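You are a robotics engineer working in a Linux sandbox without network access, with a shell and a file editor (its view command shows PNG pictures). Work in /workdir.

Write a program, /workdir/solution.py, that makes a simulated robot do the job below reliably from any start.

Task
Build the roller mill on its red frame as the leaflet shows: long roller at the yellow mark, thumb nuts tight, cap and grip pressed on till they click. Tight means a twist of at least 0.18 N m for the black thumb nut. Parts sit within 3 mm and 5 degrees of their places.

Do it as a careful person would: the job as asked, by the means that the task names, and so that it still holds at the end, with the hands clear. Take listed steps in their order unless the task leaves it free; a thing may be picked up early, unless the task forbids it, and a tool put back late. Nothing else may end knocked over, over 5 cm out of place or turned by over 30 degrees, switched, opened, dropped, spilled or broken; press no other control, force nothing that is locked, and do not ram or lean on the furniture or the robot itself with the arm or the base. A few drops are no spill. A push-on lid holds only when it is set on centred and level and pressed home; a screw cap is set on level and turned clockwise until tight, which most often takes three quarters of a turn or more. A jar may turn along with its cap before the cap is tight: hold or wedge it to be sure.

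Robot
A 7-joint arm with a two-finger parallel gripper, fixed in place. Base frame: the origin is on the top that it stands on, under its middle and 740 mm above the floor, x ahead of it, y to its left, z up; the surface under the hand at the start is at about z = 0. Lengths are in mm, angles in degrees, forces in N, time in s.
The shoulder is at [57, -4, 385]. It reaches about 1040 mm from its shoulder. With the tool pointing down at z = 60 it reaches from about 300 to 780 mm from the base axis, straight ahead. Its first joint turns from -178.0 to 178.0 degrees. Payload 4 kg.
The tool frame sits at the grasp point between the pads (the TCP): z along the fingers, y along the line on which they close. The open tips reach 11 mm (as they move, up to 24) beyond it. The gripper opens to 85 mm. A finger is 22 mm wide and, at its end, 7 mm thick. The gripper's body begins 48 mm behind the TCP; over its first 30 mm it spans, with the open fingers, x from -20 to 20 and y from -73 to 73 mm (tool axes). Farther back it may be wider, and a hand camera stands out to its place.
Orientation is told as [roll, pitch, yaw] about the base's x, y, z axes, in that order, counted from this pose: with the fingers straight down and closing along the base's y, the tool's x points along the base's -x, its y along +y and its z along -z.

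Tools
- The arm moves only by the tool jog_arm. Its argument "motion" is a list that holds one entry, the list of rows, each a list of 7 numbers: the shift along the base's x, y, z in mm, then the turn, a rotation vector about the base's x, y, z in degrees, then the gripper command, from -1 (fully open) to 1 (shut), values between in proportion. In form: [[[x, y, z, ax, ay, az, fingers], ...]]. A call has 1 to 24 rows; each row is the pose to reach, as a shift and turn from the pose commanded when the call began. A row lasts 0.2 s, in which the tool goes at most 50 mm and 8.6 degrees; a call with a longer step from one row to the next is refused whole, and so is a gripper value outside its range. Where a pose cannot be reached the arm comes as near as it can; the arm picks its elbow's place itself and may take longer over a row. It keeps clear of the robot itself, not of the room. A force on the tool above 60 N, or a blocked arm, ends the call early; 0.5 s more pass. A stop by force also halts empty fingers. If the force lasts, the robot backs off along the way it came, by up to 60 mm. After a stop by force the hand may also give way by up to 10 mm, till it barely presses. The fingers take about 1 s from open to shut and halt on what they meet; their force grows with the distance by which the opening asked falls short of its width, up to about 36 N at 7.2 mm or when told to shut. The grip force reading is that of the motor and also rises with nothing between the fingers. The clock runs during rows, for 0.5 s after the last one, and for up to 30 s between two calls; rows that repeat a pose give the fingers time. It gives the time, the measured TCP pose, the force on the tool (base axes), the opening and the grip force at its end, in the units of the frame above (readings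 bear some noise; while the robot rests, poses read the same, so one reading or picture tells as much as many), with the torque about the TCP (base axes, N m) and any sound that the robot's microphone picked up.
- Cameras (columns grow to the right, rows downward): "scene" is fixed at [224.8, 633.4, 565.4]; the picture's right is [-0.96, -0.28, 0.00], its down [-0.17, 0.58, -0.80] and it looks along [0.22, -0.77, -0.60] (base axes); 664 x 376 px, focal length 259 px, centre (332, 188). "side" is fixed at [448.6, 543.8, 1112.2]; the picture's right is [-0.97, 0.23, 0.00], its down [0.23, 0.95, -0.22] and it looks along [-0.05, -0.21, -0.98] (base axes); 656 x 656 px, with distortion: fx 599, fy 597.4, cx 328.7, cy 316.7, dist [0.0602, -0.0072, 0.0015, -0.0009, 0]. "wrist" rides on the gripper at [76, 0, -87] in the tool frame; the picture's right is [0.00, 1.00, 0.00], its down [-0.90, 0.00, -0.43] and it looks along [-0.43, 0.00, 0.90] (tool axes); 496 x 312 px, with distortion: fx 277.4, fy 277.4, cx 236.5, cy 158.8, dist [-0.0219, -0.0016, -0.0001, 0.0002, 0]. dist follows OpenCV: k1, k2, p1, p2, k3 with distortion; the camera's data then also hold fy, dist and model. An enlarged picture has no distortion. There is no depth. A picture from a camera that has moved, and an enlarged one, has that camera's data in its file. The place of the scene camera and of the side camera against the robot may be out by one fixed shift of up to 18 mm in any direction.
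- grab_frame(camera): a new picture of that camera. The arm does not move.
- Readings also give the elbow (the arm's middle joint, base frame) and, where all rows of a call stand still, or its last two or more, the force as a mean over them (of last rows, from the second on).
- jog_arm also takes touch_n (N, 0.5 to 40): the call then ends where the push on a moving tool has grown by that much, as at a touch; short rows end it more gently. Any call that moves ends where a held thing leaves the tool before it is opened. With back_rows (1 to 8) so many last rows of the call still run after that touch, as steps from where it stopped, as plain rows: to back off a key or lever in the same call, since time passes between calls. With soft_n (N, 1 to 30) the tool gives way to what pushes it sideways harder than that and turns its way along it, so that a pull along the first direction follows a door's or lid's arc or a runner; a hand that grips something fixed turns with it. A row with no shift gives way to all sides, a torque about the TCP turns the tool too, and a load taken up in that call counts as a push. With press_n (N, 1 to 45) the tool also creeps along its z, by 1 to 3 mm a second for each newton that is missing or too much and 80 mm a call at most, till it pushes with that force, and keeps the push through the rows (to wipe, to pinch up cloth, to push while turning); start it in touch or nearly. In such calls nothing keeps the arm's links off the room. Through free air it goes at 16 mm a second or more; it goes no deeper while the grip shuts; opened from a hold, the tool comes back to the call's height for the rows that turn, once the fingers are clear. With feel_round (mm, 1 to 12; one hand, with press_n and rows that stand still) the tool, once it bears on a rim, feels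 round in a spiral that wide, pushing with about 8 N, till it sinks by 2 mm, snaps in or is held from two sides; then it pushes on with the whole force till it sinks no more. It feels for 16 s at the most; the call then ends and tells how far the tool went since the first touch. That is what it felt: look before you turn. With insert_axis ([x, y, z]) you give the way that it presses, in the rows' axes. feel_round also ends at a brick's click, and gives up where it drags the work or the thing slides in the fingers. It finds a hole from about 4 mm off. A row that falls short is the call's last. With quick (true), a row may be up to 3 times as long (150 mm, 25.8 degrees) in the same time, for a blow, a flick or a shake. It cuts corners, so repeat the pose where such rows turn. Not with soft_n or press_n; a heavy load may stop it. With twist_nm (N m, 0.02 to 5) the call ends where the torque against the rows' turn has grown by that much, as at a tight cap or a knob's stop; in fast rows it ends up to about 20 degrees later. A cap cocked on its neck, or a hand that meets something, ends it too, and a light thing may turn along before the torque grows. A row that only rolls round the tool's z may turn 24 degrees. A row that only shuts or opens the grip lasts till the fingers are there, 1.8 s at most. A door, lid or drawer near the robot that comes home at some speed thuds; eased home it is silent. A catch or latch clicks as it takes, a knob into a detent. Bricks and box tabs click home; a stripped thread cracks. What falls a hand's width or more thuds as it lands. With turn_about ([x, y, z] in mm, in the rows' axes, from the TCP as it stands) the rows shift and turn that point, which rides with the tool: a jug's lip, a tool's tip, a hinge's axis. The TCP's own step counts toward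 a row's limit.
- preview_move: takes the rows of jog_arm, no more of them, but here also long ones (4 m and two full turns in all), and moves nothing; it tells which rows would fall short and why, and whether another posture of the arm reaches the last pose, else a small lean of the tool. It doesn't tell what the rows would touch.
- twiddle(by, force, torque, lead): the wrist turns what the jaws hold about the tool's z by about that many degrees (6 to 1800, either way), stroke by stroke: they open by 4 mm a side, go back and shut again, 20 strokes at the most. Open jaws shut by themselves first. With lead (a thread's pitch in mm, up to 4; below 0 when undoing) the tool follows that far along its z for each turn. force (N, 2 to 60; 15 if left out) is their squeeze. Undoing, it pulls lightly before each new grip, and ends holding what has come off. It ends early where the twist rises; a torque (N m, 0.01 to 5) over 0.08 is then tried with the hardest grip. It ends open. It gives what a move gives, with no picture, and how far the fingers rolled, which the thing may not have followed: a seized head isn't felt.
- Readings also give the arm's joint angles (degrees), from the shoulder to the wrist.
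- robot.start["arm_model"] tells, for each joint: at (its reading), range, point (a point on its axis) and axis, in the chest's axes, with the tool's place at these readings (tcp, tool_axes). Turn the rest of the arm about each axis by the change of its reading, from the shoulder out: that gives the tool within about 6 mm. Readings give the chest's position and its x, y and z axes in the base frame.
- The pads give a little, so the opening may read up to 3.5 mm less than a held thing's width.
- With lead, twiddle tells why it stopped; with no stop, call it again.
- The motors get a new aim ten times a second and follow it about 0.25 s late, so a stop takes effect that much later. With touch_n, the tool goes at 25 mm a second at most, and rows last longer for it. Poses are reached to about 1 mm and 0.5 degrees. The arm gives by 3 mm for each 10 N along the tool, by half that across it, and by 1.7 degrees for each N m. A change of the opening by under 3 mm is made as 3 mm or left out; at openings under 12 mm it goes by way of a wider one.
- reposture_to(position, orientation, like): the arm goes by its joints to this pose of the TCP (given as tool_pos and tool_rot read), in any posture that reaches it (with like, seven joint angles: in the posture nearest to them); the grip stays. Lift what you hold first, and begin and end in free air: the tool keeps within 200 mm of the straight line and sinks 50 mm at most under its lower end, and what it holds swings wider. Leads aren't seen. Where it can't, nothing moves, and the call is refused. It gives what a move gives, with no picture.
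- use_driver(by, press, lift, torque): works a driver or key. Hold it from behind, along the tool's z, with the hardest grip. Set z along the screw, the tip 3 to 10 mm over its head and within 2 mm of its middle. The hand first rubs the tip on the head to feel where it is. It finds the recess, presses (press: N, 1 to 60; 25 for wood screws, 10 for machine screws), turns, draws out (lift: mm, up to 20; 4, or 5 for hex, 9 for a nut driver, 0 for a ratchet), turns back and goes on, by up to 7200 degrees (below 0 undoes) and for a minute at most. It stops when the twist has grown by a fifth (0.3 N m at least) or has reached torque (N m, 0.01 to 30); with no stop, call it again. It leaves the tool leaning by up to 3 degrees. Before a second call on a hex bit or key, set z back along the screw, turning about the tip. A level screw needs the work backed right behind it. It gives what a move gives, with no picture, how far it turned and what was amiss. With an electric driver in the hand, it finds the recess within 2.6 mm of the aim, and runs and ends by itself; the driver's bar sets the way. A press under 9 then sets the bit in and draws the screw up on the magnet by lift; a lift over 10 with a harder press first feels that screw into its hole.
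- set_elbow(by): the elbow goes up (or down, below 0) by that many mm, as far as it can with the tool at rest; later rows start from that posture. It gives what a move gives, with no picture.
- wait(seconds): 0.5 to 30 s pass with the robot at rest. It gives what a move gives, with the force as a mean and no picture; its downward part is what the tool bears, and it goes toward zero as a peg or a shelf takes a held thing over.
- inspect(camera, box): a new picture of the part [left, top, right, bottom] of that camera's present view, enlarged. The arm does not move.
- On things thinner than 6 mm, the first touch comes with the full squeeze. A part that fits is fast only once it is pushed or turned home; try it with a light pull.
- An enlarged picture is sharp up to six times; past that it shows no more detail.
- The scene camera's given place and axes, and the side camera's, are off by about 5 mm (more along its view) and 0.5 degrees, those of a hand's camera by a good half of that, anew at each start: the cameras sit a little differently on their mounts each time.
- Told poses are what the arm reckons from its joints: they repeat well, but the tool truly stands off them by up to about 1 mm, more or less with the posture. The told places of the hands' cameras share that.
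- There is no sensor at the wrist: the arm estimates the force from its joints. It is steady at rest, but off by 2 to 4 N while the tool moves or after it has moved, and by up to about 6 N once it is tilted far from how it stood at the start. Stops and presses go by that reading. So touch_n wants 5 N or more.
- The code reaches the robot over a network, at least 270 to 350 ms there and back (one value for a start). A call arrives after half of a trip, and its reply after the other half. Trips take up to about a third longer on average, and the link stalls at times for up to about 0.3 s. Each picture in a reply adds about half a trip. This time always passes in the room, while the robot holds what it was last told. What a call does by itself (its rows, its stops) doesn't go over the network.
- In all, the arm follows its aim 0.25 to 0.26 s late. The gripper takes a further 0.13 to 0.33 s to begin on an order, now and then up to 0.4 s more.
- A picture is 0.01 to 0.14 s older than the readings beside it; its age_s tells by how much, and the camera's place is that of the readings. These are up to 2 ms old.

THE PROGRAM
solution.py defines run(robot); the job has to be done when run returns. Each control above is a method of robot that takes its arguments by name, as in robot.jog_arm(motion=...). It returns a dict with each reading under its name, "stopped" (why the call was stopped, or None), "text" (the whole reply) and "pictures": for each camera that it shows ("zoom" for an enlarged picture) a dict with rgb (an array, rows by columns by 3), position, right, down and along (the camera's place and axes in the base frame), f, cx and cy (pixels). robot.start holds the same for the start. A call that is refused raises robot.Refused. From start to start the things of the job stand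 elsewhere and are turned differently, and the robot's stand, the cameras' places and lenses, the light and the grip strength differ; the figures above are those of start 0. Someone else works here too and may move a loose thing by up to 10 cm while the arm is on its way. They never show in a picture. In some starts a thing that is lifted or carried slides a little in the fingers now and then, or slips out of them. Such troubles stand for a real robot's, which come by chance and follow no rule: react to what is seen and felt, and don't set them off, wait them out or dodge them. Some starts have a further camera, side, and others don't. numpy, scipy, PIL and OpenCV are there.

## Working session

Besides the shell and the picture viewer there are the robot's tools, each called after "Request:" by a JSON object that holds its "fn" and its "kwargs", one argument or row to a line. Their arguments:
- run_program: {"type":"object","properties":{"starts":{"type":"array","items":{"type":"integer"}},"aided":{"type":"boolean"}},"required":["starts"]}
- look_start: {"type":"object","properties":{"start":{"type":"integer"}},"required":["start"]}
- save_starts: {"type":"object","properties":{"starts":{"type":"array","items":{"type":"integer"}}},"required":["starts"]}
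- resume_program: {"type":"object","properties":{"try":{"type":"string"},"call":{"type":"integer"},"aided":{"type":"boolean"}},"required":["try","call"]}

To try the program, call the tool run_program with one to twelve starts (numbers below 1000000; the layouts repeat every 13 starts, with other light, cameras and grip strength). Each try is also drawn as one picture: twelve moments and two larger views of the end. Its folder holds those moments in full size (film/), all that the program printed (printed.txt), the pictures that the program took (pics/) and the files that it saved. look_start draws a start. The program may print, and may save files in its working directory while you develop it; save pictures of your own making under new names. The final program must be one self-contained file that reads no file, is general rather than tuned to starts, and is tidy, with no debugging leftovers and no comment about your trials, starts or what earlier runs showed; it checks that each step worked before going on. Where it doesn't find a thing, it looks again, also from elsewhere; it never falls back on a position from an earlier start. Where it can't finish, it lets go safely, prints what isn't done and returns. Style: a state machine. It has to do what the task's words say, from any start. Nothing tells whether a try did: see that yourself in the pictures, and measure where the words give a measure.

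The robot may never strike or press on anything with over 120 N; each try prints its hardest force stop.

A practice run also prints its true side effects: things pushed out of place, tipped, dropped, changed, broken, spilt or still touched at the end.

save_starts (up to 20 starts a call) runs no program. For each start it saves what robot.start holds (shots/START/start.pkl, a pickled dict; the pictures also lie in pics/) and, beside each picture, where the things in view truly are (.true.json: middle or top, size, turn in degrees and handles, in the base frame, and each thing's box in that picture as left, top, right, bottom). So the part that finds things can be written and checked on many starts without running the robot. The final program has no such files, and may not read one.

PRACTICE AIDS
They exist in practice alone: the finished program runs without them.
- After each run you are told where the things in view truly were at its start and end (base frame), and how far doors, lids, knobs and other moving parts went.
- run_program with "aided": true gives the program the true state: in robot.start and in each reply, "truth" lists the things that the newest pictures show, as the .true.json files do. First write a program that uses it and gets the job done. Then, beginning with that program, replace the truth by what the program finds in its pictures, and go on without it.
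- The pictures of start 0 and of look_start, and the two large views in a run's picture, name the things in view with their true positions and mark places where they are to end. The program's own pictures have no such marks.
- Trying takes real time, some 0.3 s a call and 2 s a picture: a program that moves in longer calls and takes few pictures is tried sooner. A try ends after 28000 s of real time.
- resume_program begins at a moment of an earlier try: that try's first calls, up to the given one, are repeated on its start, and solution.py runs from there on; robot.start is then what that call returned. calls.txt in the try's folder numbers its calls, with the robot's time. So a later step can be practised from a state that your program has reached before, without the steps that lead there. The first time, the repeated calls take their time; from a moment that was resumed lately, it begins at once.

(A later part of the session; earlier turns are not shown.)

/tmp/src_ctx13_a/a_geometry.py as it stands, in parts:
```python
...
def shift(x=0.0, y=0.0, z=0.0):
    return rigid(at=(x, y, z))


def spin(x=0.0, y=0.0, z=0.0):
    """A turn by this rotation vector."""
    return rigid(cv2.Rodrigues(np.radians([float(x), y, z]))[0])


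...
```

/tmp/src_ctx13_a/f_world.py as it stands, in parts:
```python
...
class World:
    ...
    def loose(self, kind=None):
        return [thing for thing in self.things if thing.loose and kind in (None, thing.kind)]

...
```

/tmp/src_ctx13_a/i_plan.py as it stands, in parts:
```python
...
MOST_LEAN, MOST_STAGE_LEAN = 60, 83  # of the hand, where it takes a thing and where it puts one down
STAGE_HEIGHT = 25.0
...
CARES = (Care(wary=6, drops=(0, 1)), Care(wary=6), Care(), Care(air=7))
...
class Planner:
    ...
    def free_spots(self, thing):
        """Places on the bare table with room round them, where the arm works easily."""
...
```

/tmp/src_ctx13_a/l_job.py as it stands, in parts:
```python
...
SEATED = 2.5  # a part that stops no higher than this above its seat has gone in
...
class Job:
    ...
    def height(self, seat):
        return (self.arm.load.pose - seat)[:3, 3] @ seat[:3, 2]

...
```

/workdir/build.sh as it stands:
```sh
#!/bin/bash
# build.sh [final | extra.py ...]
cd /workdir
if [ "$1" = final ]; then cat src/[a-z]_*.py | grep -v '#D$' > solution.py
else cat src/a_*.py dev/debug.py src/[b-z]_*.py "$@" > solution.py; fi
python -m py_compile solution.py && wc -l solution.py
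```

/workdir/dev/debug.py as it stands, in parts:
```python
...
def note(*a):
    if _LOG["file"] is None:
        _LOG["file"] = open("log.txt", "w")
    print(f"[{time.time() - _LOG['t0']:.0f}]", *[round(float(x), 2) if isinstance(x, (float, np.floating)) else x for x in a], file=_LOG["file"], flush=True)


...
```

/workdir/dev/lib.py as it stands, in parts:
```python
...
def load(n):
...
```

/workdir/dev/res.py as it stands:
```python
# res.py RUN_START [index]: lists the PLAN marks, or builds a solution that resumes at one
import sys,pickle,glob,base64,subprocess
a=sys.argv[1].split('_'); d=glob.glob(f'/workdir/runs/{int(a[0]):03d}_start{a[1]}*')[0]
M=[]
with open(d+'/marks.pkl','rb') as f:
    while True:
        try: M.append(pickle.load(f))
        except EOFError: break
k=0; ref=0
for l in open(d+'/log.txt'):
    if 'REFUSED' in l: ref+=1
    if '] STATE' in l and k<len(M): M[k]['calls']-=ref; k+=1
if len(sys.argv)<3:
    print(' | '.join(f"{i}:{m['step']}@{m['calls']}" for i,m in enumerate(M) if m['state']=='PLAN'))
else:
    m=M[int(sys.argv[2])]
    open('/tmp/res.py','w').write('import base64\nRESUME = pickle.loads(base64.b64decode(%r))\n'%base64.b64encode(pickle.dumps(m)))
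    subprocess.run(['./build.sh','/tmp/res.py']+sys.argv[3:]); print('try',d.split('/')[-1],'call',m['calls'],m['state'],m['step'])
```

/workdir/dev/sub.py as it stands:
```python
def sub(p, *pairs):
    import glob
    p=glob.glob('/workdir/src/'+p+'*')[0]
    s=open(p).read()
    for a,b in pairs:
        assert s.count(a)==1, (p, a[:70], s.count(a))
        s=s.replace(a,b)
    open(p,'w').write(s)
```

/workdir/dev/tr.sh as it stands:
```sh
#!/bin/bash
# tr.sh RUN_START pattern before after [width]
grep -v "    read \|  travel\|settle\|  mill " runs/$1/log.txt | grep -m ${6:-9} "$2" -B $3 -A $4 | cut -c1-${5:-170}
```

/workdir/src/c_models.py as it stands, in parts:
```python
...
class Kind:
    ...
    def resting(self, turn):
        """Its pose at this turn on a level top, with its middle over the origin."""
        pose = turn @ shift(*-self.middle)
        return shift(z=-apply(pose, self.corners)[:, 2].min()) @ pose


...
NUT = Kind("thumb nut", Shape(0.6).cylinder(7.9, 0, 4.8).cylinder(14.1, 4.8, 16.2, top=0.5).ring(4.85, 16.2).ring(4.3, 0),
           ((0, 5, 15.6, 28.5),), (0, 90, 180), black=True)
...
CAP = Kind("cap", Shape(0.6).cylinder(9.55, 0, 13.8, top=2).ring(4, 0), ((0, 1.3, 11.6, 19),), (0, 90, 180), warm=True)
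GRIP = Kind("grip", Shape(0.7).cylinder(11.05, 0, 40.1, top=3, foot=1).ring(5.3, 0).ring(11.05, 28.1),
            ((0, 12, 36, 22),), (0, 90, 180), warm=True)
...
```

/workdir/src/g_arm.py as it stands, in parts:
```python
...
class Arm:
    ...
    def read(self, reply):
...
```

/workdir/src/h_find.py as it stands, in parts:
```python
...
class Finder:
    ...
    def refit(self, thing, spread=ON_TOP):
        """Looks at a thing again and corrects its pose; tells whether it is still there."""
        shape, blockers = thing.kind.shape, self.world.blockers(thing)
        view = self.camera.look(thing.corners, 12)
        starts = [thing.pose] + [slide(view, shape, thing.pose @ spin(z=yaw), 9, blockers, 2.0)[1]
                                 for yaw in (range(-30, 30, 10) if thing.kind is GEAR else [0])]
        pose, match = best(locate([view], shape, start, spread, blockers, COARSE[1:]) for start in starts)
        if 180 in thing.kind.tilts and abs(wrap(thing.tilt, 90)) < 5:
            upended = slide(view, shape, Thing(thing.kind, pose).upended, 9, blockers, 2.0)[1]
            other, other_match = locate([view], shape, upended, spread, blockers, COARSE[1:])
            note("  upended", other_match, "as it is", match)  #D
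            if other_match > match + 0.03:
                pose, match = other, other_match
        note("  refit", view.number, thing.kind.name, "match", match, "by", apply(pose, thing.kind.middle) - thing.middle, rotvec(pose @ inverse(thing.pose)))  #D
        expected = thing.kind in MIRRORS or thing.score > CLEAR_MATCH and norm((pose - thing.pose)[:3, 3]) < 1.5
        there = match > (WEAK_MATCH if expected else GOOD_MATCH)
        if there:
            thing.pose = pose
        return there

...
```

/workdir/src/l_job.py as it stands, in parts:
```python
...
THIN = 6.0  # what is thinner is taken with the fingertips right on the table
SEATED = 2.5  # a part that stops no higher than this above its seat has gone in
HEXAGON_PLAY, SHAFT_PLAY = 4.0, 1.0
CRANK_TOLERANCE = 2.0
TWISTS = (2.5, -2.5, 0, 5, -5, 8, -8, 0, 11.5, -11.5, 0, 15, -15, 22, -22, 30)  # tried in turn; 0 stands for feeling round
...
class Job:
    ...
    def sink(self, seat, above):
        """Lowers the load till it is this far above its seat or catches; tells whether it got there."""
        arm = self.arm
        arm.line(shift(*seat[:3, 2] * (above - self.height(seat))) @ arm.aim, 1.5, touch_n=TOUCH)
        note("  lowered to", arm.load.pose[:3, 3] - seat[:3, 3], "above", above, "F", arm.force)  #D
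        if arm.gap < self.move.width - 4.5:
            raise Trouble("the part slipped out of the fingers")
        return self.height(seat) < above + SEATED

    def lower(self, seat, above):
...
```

```bash
cd /workdir; export OMP_NUM_THREADS=1; python - <<'E'
exec(open('dev/sub.py').read())
sub('h_',('if other_match > match + 0.03:','if other_match > match + (0.03 if thing.tilt > 45 else -0.02):'))
sub('l_',('''SEATED = 2.5  # a part that stops no higher than this above its seat has gone in
''','''SEATED = 2.5  # a part that stops no higher than this above its seat has gone in
GRIP_BINDS = 12.0  # the grip is on its pin, and has to be pressed, from this far above its seat
'''),('''        return self.height(seat) < above + SEATED
''','''        return self.height(seat) < above + (GRIP_BINDS if arm.load.kind is GRIP else SEATED)
'''))
E
grep -h "found \(cap\|grip\|thumb nut\|gear\)" runs/*/log.txt | awk '{ if ($(NF-1)>120 || $(NF-2)>120) print }' | grep -v "\] 0.0 \|\] 90.0" | cut -c1-100 | head; python dev/res.py 42_84 | tail -14 | head -5; python dev/res.py 42_81 | sed -n 14,26p
```

```text
[57] found gear [-17.39 262.46  10.11] 0.0
[59] found thumb nut [272.92 331.76   8.09] 0.0
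[61] found thumb nut [155.61 340.13   8.13] 0.0
[70] found cap [378.61 231.34   6.79] 0.0
[110] found gear [146.91  92.75   9.85] 0.0
[40] found gear [304.42 343.97  10.01] 0.0
[72] found cap [192.   348.44   6.74] 0.0
[79] found thumb nut [122.65 268.17   8.1 ] 0.0
[81] found thumb nut [155.86 393.99   8.04] 0.0
[53] found gear [454.56 163.06   9.92] 0.0
2:bush at the marked side@292 | 6:bush at the other side@319 | 10:cheek panel at the marked side@349 | 14:cheek panel at the other side@382 | 18:long roller@412 | 22:short roller@442 | 26:short roller@464 | 30:washer on the long roller@492 | 34:washer on the short roller@523 | 38:spacer tube at the marked side@550 | 42:spacer tube at the other side@582 | 46:bearing plate@618 | 50:upper bush on the long roller@645 | 54:upper bush on the short roller@675 | 58:upper bush on the short roller@696 | 62:thumb nut at the marked side@721 | 66:thumb nut at the other side@751 | 70:gear on the long roller@787 | 74:gear on the short roller@815 | 78:gear on the short roller@825 | 82:crank@861 | 86:grip@890 | 90:grip@910 | 98:grip@964 | 106:grip@1022 | 116:grip@1100 | 124:grip@1156
```

```bash
cd /workdir; cat dev/res.py | head -30; grep -h "^\[[0-9]*\] found \(cap\|grip\|thumb nut\|gear\)" runs/*/log.txt | sed 's/.*found \([a-z ]*\) \[.*\] \([0-9.]*\).*/\1 \2/' | awk '{t=$NF; $NF=""; print $0, int((t+15)/30)*30}' | sort | uniq -c; python dev/res.py 42_84 90
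```

```text
# res.py RUN_START [index]: lists the PLAN marks, or builds a solution that resumes at one
import sys,pickle,glob,base64,subprocess
a=sys.argv[1].split('_'); d=glob.glob(f'/workdir/runs/{int(a[0]):03d}_start{a[1]}*')[0]
M=[]
with open(d+'/marks.pkl','rb') as f:
    while True:
        try: M.append(pickle.load(f))
        except EOFError: break
k=0; ref=0
for l in open(d+'/log.txt'):
    if 'REFUSED' in l: ref+=1
    if '] STATE' in l and k<len(M): M[k]['calls']-=ref; k+=1
if len(sys.argv)<3:
    print(' | '.join(f"{i}:{m['step']}@{m['calls']}" for i,m in enumerate(M) if m['state']=='PLAN'))
else:
    m=M[int(sys.argv[2])]
    open('/tmp/res.py','w').write('import base64\nRESUME = pickle.loads(base64.b64decode(%r))\n'%base64.b64encode(pickle.dumps(m)))
    subprocess.run(['./build.sh','/tmp/res.py']+sys.argv[3:]); print('try',d.split('/')[-1],'call',m['calls'],m['state'],m['step'])
     79 cap  0
      1 cap  90
    157 gear  0
      1 gear  120
      3 gear  180
      7 gear  90
    108 grip  90
    169 thumb nut  0
      3 thumb nut  30
     14 thumb nut  90
2566 solution.py
try 042_start84 call 910 PLAN grip
```

Request:
{"fn": "resume_program", "kwargs": {
  "try": "042_start84",
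  "call": 910
}}

```text
start 84: the program ran to its end; ended at 2562 s after 85 calls; force stops 0; side effects: none; picture: runs/043_start84/film.png
truly, at the start (base frame, mm): bronze bush middle [514.0, 427.0, 10.0], turned 12.0 degrees; bronze bush middle [519.0, 322.0, 9.0], turned 130.0 degrees; long drive roller middle [621.0, 95.0, 69.0], turned -161.0 degrees; roller washer middle [729.0, 309.0, 39.0], turned 165.0 degrees; spacer tube middle [782.0, 294.0, 65.0], turned 165.0 degrees; cheek panel middle [752.0, 183.0, 65.0], turned 165.0 degrees; roller gear middle [479.0, 384.0, 10.0], turned 106.0 degrees; bronze bush middle [688.0, 110.0, 9.0], turned 96.0 degrees; bronze bush middle [489.0, 133.0, 9.0], turned -124.0 degrees; short idler roller middle [588.0, 91.0, 16.0], turned -11.0 degrees; roller washer middle [715.0, 256.0, 39.0], turned 165.0 degrees; spacer tube middle [768.0, 241.0, 65.0], turned 165.0 degrees; cheek panel middle [704.0, 197.0, 65.0], turned 165.0 degrees; roller gear middle [251.0, 291.0, 10.0], turned 96.0 degrees; bearing plate middle [183.0, 128.0, 6.0], turned -6.0 degrees; crank arm middle [85.0, 272.0, 18.0], turned 65.0 degrees
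truly, at the end (base frame, mm): bronze bush middle [373.0, 220.0, 115.0], turned -87.0 degrees; bronze bush middle [373.0, 220.0, 29.0], turned 88.0 degrees; long drive roller middle [407.0, 219.0, 93.0], turned -119.0 degrees; roller washer middle [373.0, 220.0, 101.0], turned 152.0 degrees; spacer tube middle [324.0, 220.0, 67.0], turned -46.0 degrees; cheek panel middle [349.0, 220.0, 67.0], turned 180.0 degrees; roller gear middle [373.0, 220.0, 134.0], turned 50.0 degrees; bronze bush middle [407.0, 220.0, 115.0], turned 101.0 degrees; bronze bush middle [407.0, 219.0, 29.0], turned -113.0 degrees; short idler roller middle [373.0, 220.0, 84.0], turned -13.0 degrees; roller washer middle [407.0, 220.0, 101.0], turned 180.0 degrees; spacer tube middle [456.0, 220.0, 67.0], turned 119.0 degrees; cheek panel middle [432.0, 220.0, 67.0], turned -180.0 degrees; roller gear middle [407.0, 220.0, 134.0], turned -6.0 degrees; bearing plate middle [390.0, 220.0, 110.0], turned 0.0 degrees; crank arm middle [425.0, 249.0, 161.0], turned 58.0 degrees
The mill is built.
```

```bash
cd /workdir; grep -v "  read \|settle\|travel" runs/043_start84/log.txt | cut -c1-150 | tail -32; grep -c snap runs/043_start84/log.txt; ls runs/043_start84 runs/043_start84/film; python -c "
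from PIL import Image; im=Image.open('runs/043_start84/film.png'); print(im.size)"
```

```text
[1206] STATE TAKE grip
[1209]   upended 0.35 as it is 0.64
[1209]   refit 0 grip match 0.64 by [-0.17  0.46 -0.05] [-0.    0.    0.01]
[1216]   load 1 grip match 0.6 by [-0.32 -0.02  0.41] [-0.24 -0.09  0.13] gap 22.1 F 0.1
[1216] STATE FIT grip
[1219]   load poor 2 0.55
[1223]   load 2 grip match 0.59 by [ 0.03 -0.06  0.02] [ 0.22  0.18 -0.12] gap 22.1 F 2.0
[1225]   mill 4 match 0.58 off home [-0.17 -0.2  -0.72] 0.08
[1229]   sight 5 crank match 0.55 by [-0.54  0.41 -0.06] -1.13
[1248]   lowered to [0.67 0.06 9.24] above 2 F [ 1.4 -1.5  3.3]
[1314]   load poor 7 0.18
[1319]   load 7 grip match 0.46 by [ 1.36  0.01 -0.76] [ -0.17 -12.19  -0.06] gap 22.1 F 2.1
[1339] STATE CHECK grip
[1340]   check 9 grip match 0.67 by [ 1.85  1.12 -3.93] [ 0.19  4.74 -0.28]
[1340] STATE PLAN grip
[1341]   plan cap [303.97 385.52   6.72] tilt 0.0 lean 0.0 direct Care(wary=6, room=0.8, air=18.0, drops=(0, 1))
[1341] STATE TAKE cap
[1345]   upended 0.63 as it is 0.72
[1345]   refit 10 cap match 0.72 by [ 0.83 -0.59 -0.02] [-0.    0.    0.01]
[1352]   load 11 cap match 0.7 by [-0.28 -0.05  0.03] [-0.03 -0.54 -0.  ] gap 18.7 F -0.4
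[1352] STATE FIT cap
[1358]   load 12 cap match 0.65 by [-0.2   0.03  0.23] [-0.16 -0.06 -0.01] gap 18.7 F 0.4
[1359]   mill 13 match 0.69 off home [0.36 0.15 0.24] -0.02
[1360]   sight 14 long roller match 0.46 by [-1.17 -0.63  0.  ] 0.0
[1365]   lowered to [-0.07 -0.35  1.44] above 2 F [-0.5 -2.6  4. ]
[1406] STATE CHECK cap
[1407]   check 16 cap match 0.61 by [0.51 0.48 0.65] [ 0.03 -0.29  0.01]
[1407] STATE PLAN cap
[1407] STATE REVIEW cap
[1410]   mill 17 match 0.72 off home [-0.09  0.15  0.02] -0.07
[1413]   review 0.6 -1.62 3.08
[1413] STATE FINISH cap
2
runs/043_start84:
calls.txt
film
film.png
log.txt
marks.pkl
pics
printed.txt
solution.py
views.pkl

runs/043_start84/film:
00_0s.png
01_62s.png
02_135s.png
03_238s.png
04_376s.png
05_583s.png
06_889s.png
07_1101s.png
08_1356s.png
09_1673s.png
10_2135s.png
11_2562s.png
(1280, 1000)
```

View /workdir/runs/043_start84/film.png

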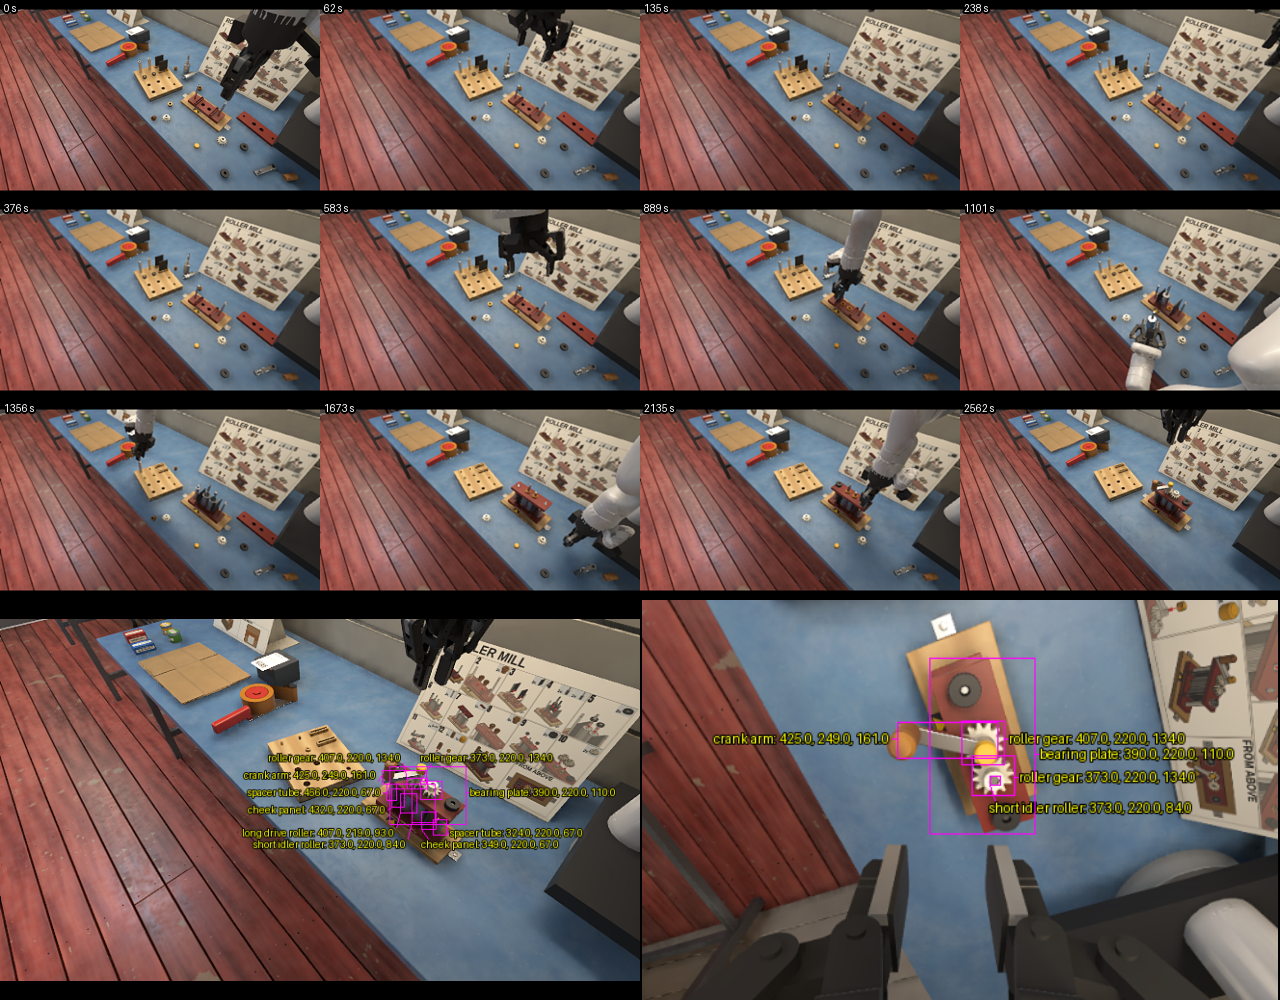

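```bash
cd /workdir; cat dev/drop.py; cat dev/stop.py; python dev/res.py 42_81 | tr '|' '\n' | grep -n "nut" | head -6; cat src/i_*
```

```text
# practice only: lets go of the load at random, to exercise the recovery
_travel = Arm.travel
_RNG = []
_DONE = {}


def _dropping(self, pose, joints):
    if not _RNG:
        _RNG.append(np.random.default_rng(int(abs(self.robot.start["pictures"]["wrist"]["position"][0] * 1000 + _LOG["lens"]["f"] * 1000))))
    if self.load and _DONE.get(self.load.kind, 0) < 1 and _RNG[0].random() < 0.36 and norm((pose - self.pose)[:3, 3]) > 30:
        _DONE[self.load.kind] = 1
        route = self.route(pose, joints, FREE_AIR - 4)
        if route:
            share = _RNG[0].random() * 0.92 * (len(route) - 1)
            k = int(share)
            for q in route[1:k + 1] + [route[k] + (share - k) * (route[k + 1] - route[k])]:
                self.swing_to(skeleton(q)[2], q)
            note("HARNESS DROP", self.load.kind.name, self.load.middle)
            self.opening = self.gap + 8
            self.robot.jog_arm(motion=[[[0, 0, 0, 0, 0, 0, float(np.clip(1 - 2 * self.opening / WIDE_OPEN, -1, 1))]] * 2])
            self.grip(0)
            raise Trouble("dropped by the harness")
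    return _travel(self, pose, joints)


Arm.travel = _dropping


# practice only: ends once the step at which the try was resumed is done and checked
_plan = Job.plan


def _plan_stop(self):
    step = next(s for s in self.mill.steps if s.name == RESUME["step"])
    if step.thing and not self.mill.unchecked():
        return State.DONE
    return _plan(self)


Job.plan = _plan_stop
17: 67:thumb nut at the marked side@584 
18: 71:thumb nut at the other side@613 
19: 76:thumb nut at the other side@634 
20: 82:thumb nut at the other side@726 
21: 88:thumb nut at the other side@987 
22: 94:thumb nut at the other side@1218 
# ---------------------------------------------------------------- planning holds and ways

MOST_LEAN, MOST_STAGE_LEAN = 60, 83  # of the hand, where it takes a thing and where it puts one down
STAGE_HEIGHT = 25.0
TALL = 66.0  # a drag would topple what is taller


@dataclass(frozen=True)
class Care:
    """The margins of a plan."""
    wary: float = 0.0  # the extra room left to loose things
    room: float = 0.8  # the least room between the hand and what it is not to touch
    air: float = FREE_AIR  # the room from which on the arm may move by its joints
    drops: tuple = (0, 1, 2.5, 4)  # the heights above its target at which a thing may be let go


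CARES = (Care(wary=6, drops=(0, 1)), Care(wary=6), Care(), Care(air=7))
LEAST_CARE = Care(room=0.1, air=6, drops=(0, 1, 2.5, 4, 6.5))


@dataclass
class Reach:
    """A pose of the hand at a thing, and the pose in free air from which it goes there in a straight line."""
    pose: np.ndarray
    gate: np.ndarray
    joints: np.ndarray  # at the gate
    opening: float
    drop: float = 0.0  # how far above its target a held thing is let go


@dataclass
class Move:
    """How a thing is taken, and where it is put down for a new hold if it can't go straight to its seat.

    Without a hold, the shut fingertips press on it and drag it till they are at way_out.
    """
    thing: Thing
    hold: np.ndarray  # its pose in the tool
    width: float
    reach: Reach
    way_out: np.ndarray
    stage: list = None


@lru_cache(maxsize=None)
def holds(kind, flip, lean, upright):
    """The ways to hold a kind with the tool at this turn and lean to its axis, as (cost, its pose in the tool, width)."""
    found = []
    sine, cosine = abs(heading(lean)[1::-1])
    for number, (x, low, high, width) in enumerate(kind.pinches):
        if kind.balance and not upright and not low < kind.balance < high:
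            continue
        contact = np.linspace((x, 0, low), (x, 0, high), 30)
        for aside, deeper in product((0, -3, 3, -6, 6, -8.5, 8.5), (-4, -3, -2, -1, 0, 1.5, 3, 4.5, 6, 8)):
            depth = cosine * (high - low) / 2 + deeper
            tool = shift(*contact.mean(0)) @ hand_turn(flip, lean) @ shift(aside, 0, depth - tip(width))
            across, _, along = apply(inverse(tool), contact).T
            share = np.mean((abs(across) < 10.5) & (along < tip(width) + 0.01 - 2.5 * sine))
            if share * (high - low) >= min(0.45 * (high - low), 12):
                hands = [(round(width + 1.5), 0), (round(width + 10), 0), (round(width + 10), 8), (round(width + 10), 20)]
                points = np.vstack([fingers(gap).skin - UP * back for gap, back in hands])
                if kind.shape.distance(apply(tool, points)).min() > 0.4:
                    cost = 0.25 * abs(deeper - 6 * sine) + 0.08 * abs(aside) + 3 * (1 - share) + 1.2 * min(number, 1)
                    found.append((cost, inverse(tool), width))
    return sorted(found, key=lambda hold: hold[0])


def alike(kind, pose):
    """The poses in which a thing can be held in the same way."""
    level = abs(pose[2, 2]) > 0.75
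    if kind.period in (180, 360):
        return np.array([pose @ spin(z=turn) for turn in range(0, 360, kind.period)])
    return np.array([pose @ spin(z=turn) for turn in (range(0, 360, 15) if level else bearing(pose[2]) + np.array([0, 180]))])


@lru_cache(maxsize=None)
def two_ends(across, length, height):
    """A thing of this size, as a block that is pinched from end to end."""
    shape = Shape().solid(-across / 2, across / 2, -length / 2, length / 2, -height / 2, height / 2)
    return Kind("two ends", shape, ((0, max(-height / 2, -height / 5 - 2), height / 5, length),), period=180)


def handles(thing, turned, level):
    """What a thing can be held by: all of it (None), its handle or, if it is not upright nor to be turned over, its two ends."""
    kind, axis, slope = thing.kind, thing.pose[:3, 2], abs(thing.tilt - 90)
    if kind.handle:
        return [None, kind.handle]
    if turned or slope > 80:
        return [None]
    across, skin = unit(np.cross(axis, UP)), apply(thing.pose, kind.shape.skin)
    along = axis if slope < 25 else np.cross(UP, across)
    axes = np.array([across, along, np.cross(across, along)]).T
    points = skin[skin[:, 2] > level + 1] @ axes
    size = np.ptp(points, axis=0)
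    block = two_ends(*size.round(1)), inverse(thing.pose) @ rigid(axes, axes @ (points.min(0) + size / 2))
    return [None, block] if size[1] < WIDE_OPEN - 9 else [None]


def either_way(things):
    """The things, and a lying one whose ends are alike once more with its other end taken for its top."""
    for thing in things:
        yield thing
        if thing.kind.reversible and thing.tilt > 45:
            thing.pose = thing.upended
            yield thing


def lowest_tip(hand, width):
    corners = np.array([(x, y, tip(width), 1) for x in (-11, 11) for y in (-width / 2, width / 2)])
    return (hand[..., 2, :] @ corners.T).min(-1)


class Planner:
    def __init__(self, world):
        self.world = world
        self.care = Care()
        self.taken = ()  # the thing that the plan is about
        self.takings = {}  # what has been worked out for it
        self.failed = []  # poses of the hand that have been tried in vain

    def untried(self, poses, costs):
        """The indices of the poses that are within reach and have not failed, cheapest first."""
        return [k for k in np.argsort(costs)[:np.isfinite(costs).sum()] if all(apart(poses[k], pose) > 5 for pose in self.failed)]

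    def touches(self, points):
        return self.world.clearance(points, self.taken, self.care.wary, self.care.room) < self.care.room

    def fits(self, pose, gaps):
        return not any(self.touches(apply(pose, hand_points(round(gap))[::every])) for every, gap in product((13, 1), gaps))

    def gate(self, pose, way, points, least, thing, passing):
        """The first pose along this way at which the points are in free air, if the passing ones touch nothing."""
        for distance in np.arange(6, 220, 6.0):
            moved = shift(*way * distance) @ pose
            if distance >= least and self.world.clearance(apply(moved, points), thing) >= self.care.air:
                return moved
            if self.touches(apply(moved, passing)):
                return None
        return None

    def taking(self, thing, poses, width):
        """The easiest of these poses at which the hand can take the thing: (reach, way out), or None."""
        poses = (pose for pose in poses[self.untried(poses, easiness(poses))]
                 if self.fits(pose, (width + 8, width)) and self.world.posture(pose) is not None)
        socketed = thing.corners[:, 2].min() > 25 or thing.corners[:, 2].min() < self.world.level(thing.middle) - 3
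        ways = [UP] + [unit(UP + heading(a)) for a in range(0, 360, 45) if not socketed]
        for vertical, opening, pose in product((False, True)[:1 + (thing.tilt < 15)], (min(width + 13, WIDE_OPEN), width + 8), islice(poses, 6)):
            if not self.fits(pose, (opening,)):
                continue
            fingers_open, fingers_shut = hand_points(round(opening)), hand_points(round(width))
            gate = self.gate(pose, UP if vertical else -pose[:3, 2], fingers_open, 48, (), fingers_open)
            loaded = np.vstack([fingers_shut, apply(inverse(pose) @ thing.pose, thing.kind.shape.skin)])
            for way in ways if gate is not None else ():
                way_out = self.gate(pose, way, loaded, 24, self.taken, fingers_shut if socketed else loaded)
                joints = None if way_out is None else self.world.posture(gate, pose, way_out)
                if joints is not None:
                    return Reach(pose, gate, joints, opening), way_out
        return None

    def placing(self, thing, hold, width, targets, height, sweep):
        """The easiest way to put a held thing at one of the targets from this height above it, or None.

        The fingers let go a little above the target where they need the room; sweep lists the turns that the hand makes there.
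        """
        self.taken, drops = (thing,), self.care.drops
        poses = np.array(targets) @ inverse(hold)
        loaded = np.vstack([hand_points(round(width)), apply(hold, thing.kind.shape.skin)])

        def turned(k, above):
            return [turned_about(shift(z=above) @ poses[k], targets[k][:3, 3], spin(z=angle)) for angle in sweep]

        swept = np.array([turned(k, 0) for k in range(len(poses))])
        costs = easiness(swept.reshape(-1, 4, 4)).reshape(len(poses), -1).max(1) + easiness(shift(z=height) @ poses)
        roomy = (k for k in self.untried(poses, costs) if all(self.fits(pose, (width + 6,)) for pose in turned(k, drops[-1])))
        for above, opening, k in product(drops, (width + 10, width + 6), islice(roomy, 8)):
            hands = turned(k, above)
            if all(self.fits(pose, (opening, width)) for pose in hands):
                gate = self.gate(hands[0], UP, loaded, height - above, self.taken, hand_points(round(opening)))
                joints = None if gate is None else self.world.posture(gate, *hands)
                if joints is not None:
                    return Reach(hands[0], gate, joints, opening, above)
        return None

    def placing_as_held(self, thing, hold, width, targets, height, sweep):
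        """The same for a thing that is in the fingers, which leaves less to choose."""
        for self.care in (*CARES[1:3], LEAST_CARE):
            reach = self.placing(thing, hold, width, targets, height, sweep)
            if reach:
                return reach
        return None

    def options(self, thing, kind, pose, targets, most_lean):
        """The holds on a kind at this pose that suit the targets too, as (poses of the hand, hold, width), best first."""
        sources, level, options = alike(kind, pose), self.world.level(thing.middle), []
        for lean, flip in product(np.arange(-180, 180, 7.5), (0, 180) if kind.period in (180, 360) else (0,)):
            at_source, at_target = (np.degrees(np.arccos(np.clip(-(np.array(poses) @ hand_turn(flip, lean))[:, 2, 2], -1, 1)))
                                    for poses in (sources, targets))
            if at_source.min() > MOST_LEAN + 1 or at_target.min() > most_lean + 1:
                continue
            usable = []
            for cost, hold, width in holds(kind, flip, lean, thing.tilt < 15 and targets[0][2, 2] > 0.95):
                poses = sources[at_source <= MOST_LEAN + 1] @ inverse(hold)
                poses = poses[lowest_tip(poses, width) > level + 1.25]
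                fall = max(0, 1 - lowest_tip(targets[np.argmin(at_target)] @ inverse(hold), width))
                if len(poses) and fall < 4:
                    usable.append((cost + fall / 2 + at_source.min() / 15 + at_target.min() / 15, poses, hold, width))
            ease = easiness(usable[0][1]).min() if usable else np.inf
            options += [(cost + ease, *rest) for cost, *rest in usable[:4] + usable[4:20:3] if np.isfinite(ease)]
        return [option[1:] for option in sorted(options, key=lambda option: option[0])]

    def move(self, thing, targets, height, most_lean, sweep=(0,), handle=None):
        """A way to take a thing that also serves to put it at one of the targets, or None."""
        self.taken = (thing,)
        kind, offset = handle or (thing.kind, np.eye(4))
        for poses, hold, width in self.options(thing, kind, thing.pose @ offset, np.array(targets) @ offset, most_lean):
            key = thing, self.care.wary, self.care.air, poses.tobytes()
            if key not in self.takings:
                self.takings[key] = self.taking(thing, poses, width)
            if self.takings[key]:
                reach, way_out = self.takings[key]
                hold = inverse(reach.pose) @ thing.pose if thing.kind.period or handle else hold
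                if self.placing(thing, hold, width, targets, height, sweep):
                    return Move(thing, hold, width, reach, way_out)
        return None

    def free_spots(self, thing):
        """Places on the bare table with room round them, where the arm works easily."""
        world = self.world
        spots = np.array([heading(a) * radius for a, radius in product(range(-90, 84, 4), range(420, 640, 30))])
        spots = spots[world.inside_table(spots) > 70]
        room = np.array([min([world.clearance(spot + [(0, 0, 1.0), (0, 0, 15.0), (0, 0, 60.0)], (thing,), 0, 110, False)]
                             + [norm(spot - place) - 30 for place in world.clutter]) for spot in spots])
        chosen = []
        for k in np.argsort(norm(spots - thing.middle) / 30 - room):
            if room[k] > 0.5 * thing.kind.size[:2].max() + 25 and all(norm(spots[k] - spot) > 70 for spot in chosen):
                chosen.append(spots[k])
        return chosen[:4]

    def stages(self, thing):
        """Sets of poses in which a thing can be put down on the table: the most upright first, and last as it is now."""
        kind, spots = thing.kind, self.free_spots(thing)
        attitudes = [[spin(y=tilt) @ spin(z=roll) for roll in range(0, 360, {0: 180, 60: 15}.get(kind.period, kind.period) if tilt else 360)]
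                     for tilt in kind.put_at]
        if thing.tilt > kind.put_at[0] - 10:
            attitudes.append([rigid(pose[:3, :3]) for pose in (thing.pose, *alike(kind, thing.pose)[:2])])
        for turns, spot in product(attitudes, spots):
            yield [shift(*spot) @ spin(z=yaw) @ rest for yaw, rest in product(range(0, 360, 30), map(kind.resting, turns))]

    def direct(self, thing, step, seats, cares=CARES):
        """A move that takes a thing to its seat, or None."""
        for self.care in cares:
            move = self.move(thing, seats, step.entry + LOOK_HEIGHT, step.most_lean, step.sweep)
            if move:
                return move
        return None

    def leads_on(self, thing, stage, step, seats):
        """Those poses of a stage from which a thing can go on to its seat, or at least be put down more upright."""
        pose, care, verdicts = thing.pose, self.care, {}

        def verdict(there):
            axes = tuple(np.rint(10 * there[:3, 2 * (thing.kind.period < 180):3]).flat)
            if axes not in verdicts:
                thing.pose = there
                better = (each for each in self.stages(thing) if tilt_of(each[0]) < thing.tilt - 20)
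                verdicts[axes] = bool(self.direct(thing, step, seats, CARES[2:3])
                                      or any(self.move(thing, each, STAGE_HEIGHT, MOST_STAGE_LEAN) for each in islice(better, 1)))
            return verdicts[axes]

        kept = list(filter(verdict, stage))
        thing.pose, self.care = pose, care
        return kept

    def restage(self, thing, step, seats):
        """A move that puts a thing down out of the way, or where it is easier to take, or None."""
        for stage in self.stages(thing):
            turn = tilt_of(stage[0]) - thing.tilt
            for self.care, handle in product(CARES[1:], handles(thing, turn < -1, self.world.level(thing.middle))) if turn < 1 else ():
                move = stage and self.move(thing, stage, STAGE_HEIGHT, MOST_STAGE_LEAN, handle=handle)
                if move and thing.kind is step.kind:
                    stage = self.leads_on(thing, stage, step, seats)
                    move = stage and self.move(thing, stage, STAGE_HEIGHT, MOST_STAGE_LEAN, handle=handle)
                if move:
                    move.stage = stage
                    return move
        return None

    def dragging(self, thing):
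        """A move that drags a thing toward a free spot, to where it has more room, or None."""
        world, skin = self.world, apply(thing.pose, thing.kind.shape.skin)
        self.taken, self.care = (thing,), CARES[-1]
        spots = np.array(self.free_spots(thing) + [EASY_RADIUS * unit(thing.middle)])
        top = skin[np.argmax(skin[:, 2] - norm((skin - thing.middle)[:, :2]))]

        def room(way):
            return world.clearance(skin + way, self.taken, 0, 80, False)

        ways = [heading(a) * far for a, far in product(range(0, 360, 15), (25, 50, 80))]
        ways = [way for way, inside in zip(ways, world.inside_table(thing.middle + ways)) if inside > min(60, norm(way))
                and all(room(way * share + 2 * UP) > min(room(2 * UP), 0) - 1.5 for share in steps(0.1, 1, 0.1))]
        for way in sorted(ways, key=lambda way: norm(spots - thing.middle - way).min() / 4 - room(way + 12 * UP))[:12]:
            poses = np.array([shift(*top) @ hand_turn(bearing(way) + turn, lean) @ shift(-11 * np.sign(lean), 0, -tip(0))
                              for lean, turn in product((0, -20, 20, -40, 40), range(0, 360, 30))])
            for pose in poses[self.untried(poses, easiness(poses) + np.arange(len(poses)) / 6)]:
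                if all(self.fits(shift(*way * share) @ pose, (0,)) for share in steps(0, 1, 0.2)):
                    gate = self.gate(pose, UP, hand_points(0), 24, (), hand_points(0))
                    joints = None if gate is None else world.posture(gate, pose, shift(*way) @ pose)
                    if joints is not None:
                        return Move(thing, None, 0, Reach(pose, gate, joints, 0), shift(*way) @ pose)
        return None

    def moves(self, things, neighbours, step, seats):
        """The moves to try, best first: a thing to its seat or to a better place, a neighbour out of the way, a drag."""
        yield from (self.direct(thing, step, seats) for thing in either_way(things) if thing.kind is step.kind)
        yield from (self.restage(thing, step, seats) for thing in either_way(things + neighbours))
        yield from (self.dragging(thing) for thing in things if np.ptp(thing.corners[:, 2]) < TALL)

    def plan(self, step, seats):
        """The next move toward a step, or None. Whatever lies on its seat is dealt with first."""
        world, seated, self.takings = self.world, Thing(step.kind, seats[0]), {}
        parts = sorted(world.loose(step.kind), key=lambda thing: (round(thing.tilt / 45), norm(thing.middle - seated.middle)))
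        neighbours = [other for thing in parts[:1] for other in world.near(thing, 45) + world.near(seated, 30) if other not in parts]
        moves = chain(self.moves(world.near(seated, 3), [], step, seats), self.moves(parts, neighbours, step, seats))
        return next(filter(None, moves), None)
```

```bash
cd /workdir; dev/tr.sh 042_start87 "did not close" 6 14 150 1; echo; dev/tr.sh 042_start77 "would not go in" 9 8 150 1; echo; grep -h TROUBLE runs/042_start80/log.txt; dev/tr.sh 042_start80 "TROUBLE" 5 6 150 1
```

```text
[1505]   check 130 bearing plate match 0.91 by [-0.15  0.22 -0.77] [-0.05  0.13  0.  ]
[1505] STATE PLAN bearing plate
[1507]   plan bush [458.7  230.97   9.09] tilt 0.0 lean 0.0 direct Care(wary=6, room=0.8, air=18.0, drops=(0, 1))
[1507] STATE TAKE upper bush on the long roller
[1517]   upended 0.25 as it is 0.69
[1517]   refit 131 bush match 0.69 by [-0.27  0.02  0.03] [-0.    0.   -0.01]
[1521] TROUBLE the fingers did not close on the part 
[1521] STATE RECOVER upper bush on the long roller
[1523] STATE FIND_PARTS upper bush on the long roller
[1530]   identify 133 [548.19 208.42  10.  ] [('bush', 0, 0.66), ('bush', 73, 0.2), ('bush', 73, 0.17), ('bush', 90, 0.16)]
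[1530] found bush [548.27 209.31   9.06] 0.0 0.66 
[1530] STATE PLAN upper bush on the long roller
[1531]   plan bush [548.27 209.31   9.06] tilt 0.0 lean 0.0 direct Care(wary=6, room=0.8, air=18.0, drops=(0, 1))
[1531] STATE TAKE upper bush on the long roller
[1535]   upended 0.23 as it is 0.77
[1535]   refit 134 bush match 0.77 by [0.23 0.3  0.03] [-0.    0.   -0.01]
[1543]   load 135 bush match 0.74 by [-0.14  0.02 -0.4 ] [-0.03 -0.25 -0.  ] gap 21.6 F -0.1
[1543] STATE FIT upper bush on the long roller
[1548]   load 136 bush match 0.72 by [ 0.06 -0.   -0.11] [0.01 0.04 0.  ] gap 21.6 F -0.4
[1551]   sight 138 long roller match 0.66 by [-0.21 -0.14  0.  ] -0.18
[1565]   lowered to [-0.08  0.27  1.24] above 1 F [ 0.1 -0.6 -0.1]

[1774] STATE TAKE bearing plate
[1783]   refit 165 bearing plate match 0.84 by [ 0.76  0.15 -0.03] [0.   0.   0.07]
[1789]   load 166 bearing plate match 0.82 by [-0.09 -0.06  0.52] [ 0.2  -0.24  0.01] gap 56.1 F -5.1
[1789] STATE FIT bearing plate
[1802]   load 167 bearing plate match 0.86 by [-0.04  0.11  0.07] [-0.15  0.02 -0.02] gap 56.1 F -2.7
[1804]   sight 169 frame match 0.0 by [0. 0. 0.] -0.0
[1819]   lowered to [-0.2   0.49  5.43] above 0 F [-0.7 -1.1 -0.4]
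[1824]   lowered to [-0.85 -0.48  5.13] above 0 F [ 1.4  0.2 -1.9]
[1835]   lowered to [ 0.01 -0.54  4.94] above 0 F [-1.3 -0.8 -2.1]
[1835] TROUBLE the part would not go in 
[1835] STATE RECOVER bearing plate
[1843]   load 171 bearing plate match 0.84 by [2.78 0.08 4.18] [-0.43 -0.48 -1.09] gap 56.1 F -1.4
[1843] STATE FIT bearing plate
[1848]   load 172 bearing plate match 0.85 by [ 0.03 -0.04 -0.04] [-0.2  -0.    0.12] gap 56.1 F -3.2
[1850]   sight 174 frame match 0.0 by [0. 0. 0.] -0.0
[1861]   lowered to [0.16 0.35 0.35] above 0 F [-0.9 -1.4 -3.2]
[1864] STATE CHECK bearing plate
[1866]   check 176 bearing plate match 0.91 by [ 0.22  0.44 -0.52] [-0.06 -0.17 -0.16]

[847] TROUBLE the cheek panel at the marked side does not sit in its place 
[825]   lowered to [-0.13  0.48 -0.09] above 0 F [1.1 0.7 1. ]
[828] STATE CHECK cheek panel at the marked side
[831]   check 65 cheek panel match 0.83 by [-2.22  0.54 -0.3 ] [ 0.02 -3.46 -0.1 ]
[839]   check 67 cheek panel match 0.71 by [-1.98 -0.12 -0.17] [ 0.05 -3.78  0.15]
[847]   check 69 cheek panel match 0.84 by [-2.07  0.31 -0.11] [-0.11 -3.24 -0.05]
[847] TROUBLE the cheek panel at the marked side does not sit in its place 
[847] STATE RECOVER cheek panel at the marked side
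[848] STATE FIND_PARTS cheek panel at the marked side
[848] STATE PLAN cheek panel at the marked side
[850]   plan cheek panel [429.93 220.78  66.57] tilt 3.25 lean 4.25 direct Care(wary=6, room=0.8, air=18.0, drops=(0, 1))
[850] STATE TAKE cheek panel at the marked side
[854]   refit 70 cheek panel match 0.84 by [ 0.19  0.24 -0.04] [0.   0.   0.01]
```

```bash
cd /workdir; cat > dev/flip.py <<'E'


# practice only: turns a nut, the cap and the grip upside down before they are used
_plan0 = Planner.plan
_FLIPPED = {}


def _flip(self, step, seats):
    things = self.world.loose(step.kind)
    if step.kind in (NUT, CAP, GRIP) and _FLIPPED.get(step.kind, 0) < 3 and things:
        self.takings = {}
        _FLIPPED[step.kind] = _FLIPPED.get(step.kind, 0) + 1
        thing = max(things, key=lambda thing: thing.tilt)
        tilt = 90 if thing.tilt < 45 else 180
        for spot in self.free_spots(thing):
            stage = [shift(*spot) @ spin(z=yaw) @ step.kind.resting(spin(y=tilt)) for yaw in range(0, 360, 30)]
            for self.care in CARES[1:3]:
                move = self.move(thing, stage, STAGE_HEIGHT, MOST_STAGE_LEAN)
                if move:
                    move.stage = stage
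                    step.troubles -= 0.5
                    note("HARNESS FLIP", step.kind.name, tilt)
                    if tilt == 180:
                        _FLIPPED[step.kind] = 3
                    return move
    return _plan0(self, step, seats)


Planner.plan = _flip
E
./build.sh dev/flip.py; cat dev/p1.py | head -50
```

```text
2593 solution.py
# offline plan of a whole build, with routes, on the world of a run after its survey
exec(open('dev/lib.py').read())
import time
def marks(n):
    M=[]
    with open(rundir(n)+'/marks.pkl','rb') as f:
        while True:
            try: M.append(pickle.load(f))
            except EOFError: return M
for name in sys.argv[1].split(','):
    s=int(name.split('_')[1]); V=load(name)
    v=V[-1] if int(name.split('_')[0])<15 else next(x for x in V if x.d['below']==0)
    rb,w,arm,cam=fake(v,s if s<17 else s%13); w.unknown_below=0
    mill=Mill(w,cam,None); pl=Planner(w); print('== start',s)
    def goto(r):
        t0=time.time(); ro=arm.route(r.gate,r.joints,14) or arm.route(r.gate,r.joints,6); arm.pose,arm.joints=r.gate,r.joints
        return ('NOROUTE' if ro is None else str(len(ro)-1))+(f'({time.time()-t0:.0f}s)' if time.time()-t0>2 else '')
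    for st in mill.steps:
        for rep in range(4):
            seats=mill.seats(st); t0=time.time()
            if not w.loose(st.kind): print(st.name,'missing'); th=Thing(st.kind,seats[0]); w.things.append(th); break
            m=pl.plan(st,seats); dt=time.time()-t0
            if m is None: th=w.loose(st.kind)[0]; print(st.name,'NONE',th.middle.round(),round(dt,1)); break
            th=m.thing; arm.gap=m.reach.opening; r1=goto(m.reach)
            if m.hold is None: print(st.name,'DRAG',th.middle.round(),round(th.tilt),(m.way_out-m.reach.pose)[:3,3],f'{dt:.0f}s',r1); th.pose=shift(*(m.way_out-m.reach.pose)[:3,3])@th.pose; continue
            src=th.middle.round(); tilt=round(th.tilt); wary=CARES.index(pl.care)
            arm.load,arm.hold,arm.gap,arm.pose=th,m.hold,m.width,m.way_out; arm.joints=postures(m.way_out[None],m.reach.joints[2])[0][0]
            r=pl.placing_as_held(th,m.hold,m.width,m.stage or seats,25 if m.stage else st.entry+LOOK_HEIGHT,(0,) if m.stage else st.sweep)
            r2=goto(r); arm.load=None
            l1,l2=round(angle_between(m.reach.pose[:3,2],-UP)),round(angle_between(r.pose[:3,2],-UP))
            if len(sys.argv)>2 or m.stage or 'NO' in r1+r2 or '(' in r1+r2 or dt>8 or max(l1,l2)>16 or r.drop>1 or wary>1:
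                print(f"{st.name[:24]:24s}",th.kind.name[:6],src,tilt,'stage' if m.stage else '','lean',l1,'->',l2,'drop',r.drop,'wary',wary,f'{dt:.0f}s legs',r1,r2)
            if not m.stage: break
            th.pose=nearest(m.stage,r.pose@m.hold)
            if th.kind is BUSH and th.tilt>45: th.pose=shift(*th.middle*(1,1,0))@spin(z=bearing(th.pose[:3,2]))@BUSH.resting(spin(y=73))
        th.pose=seats[0]; th.loose=False; st.thing=th
```

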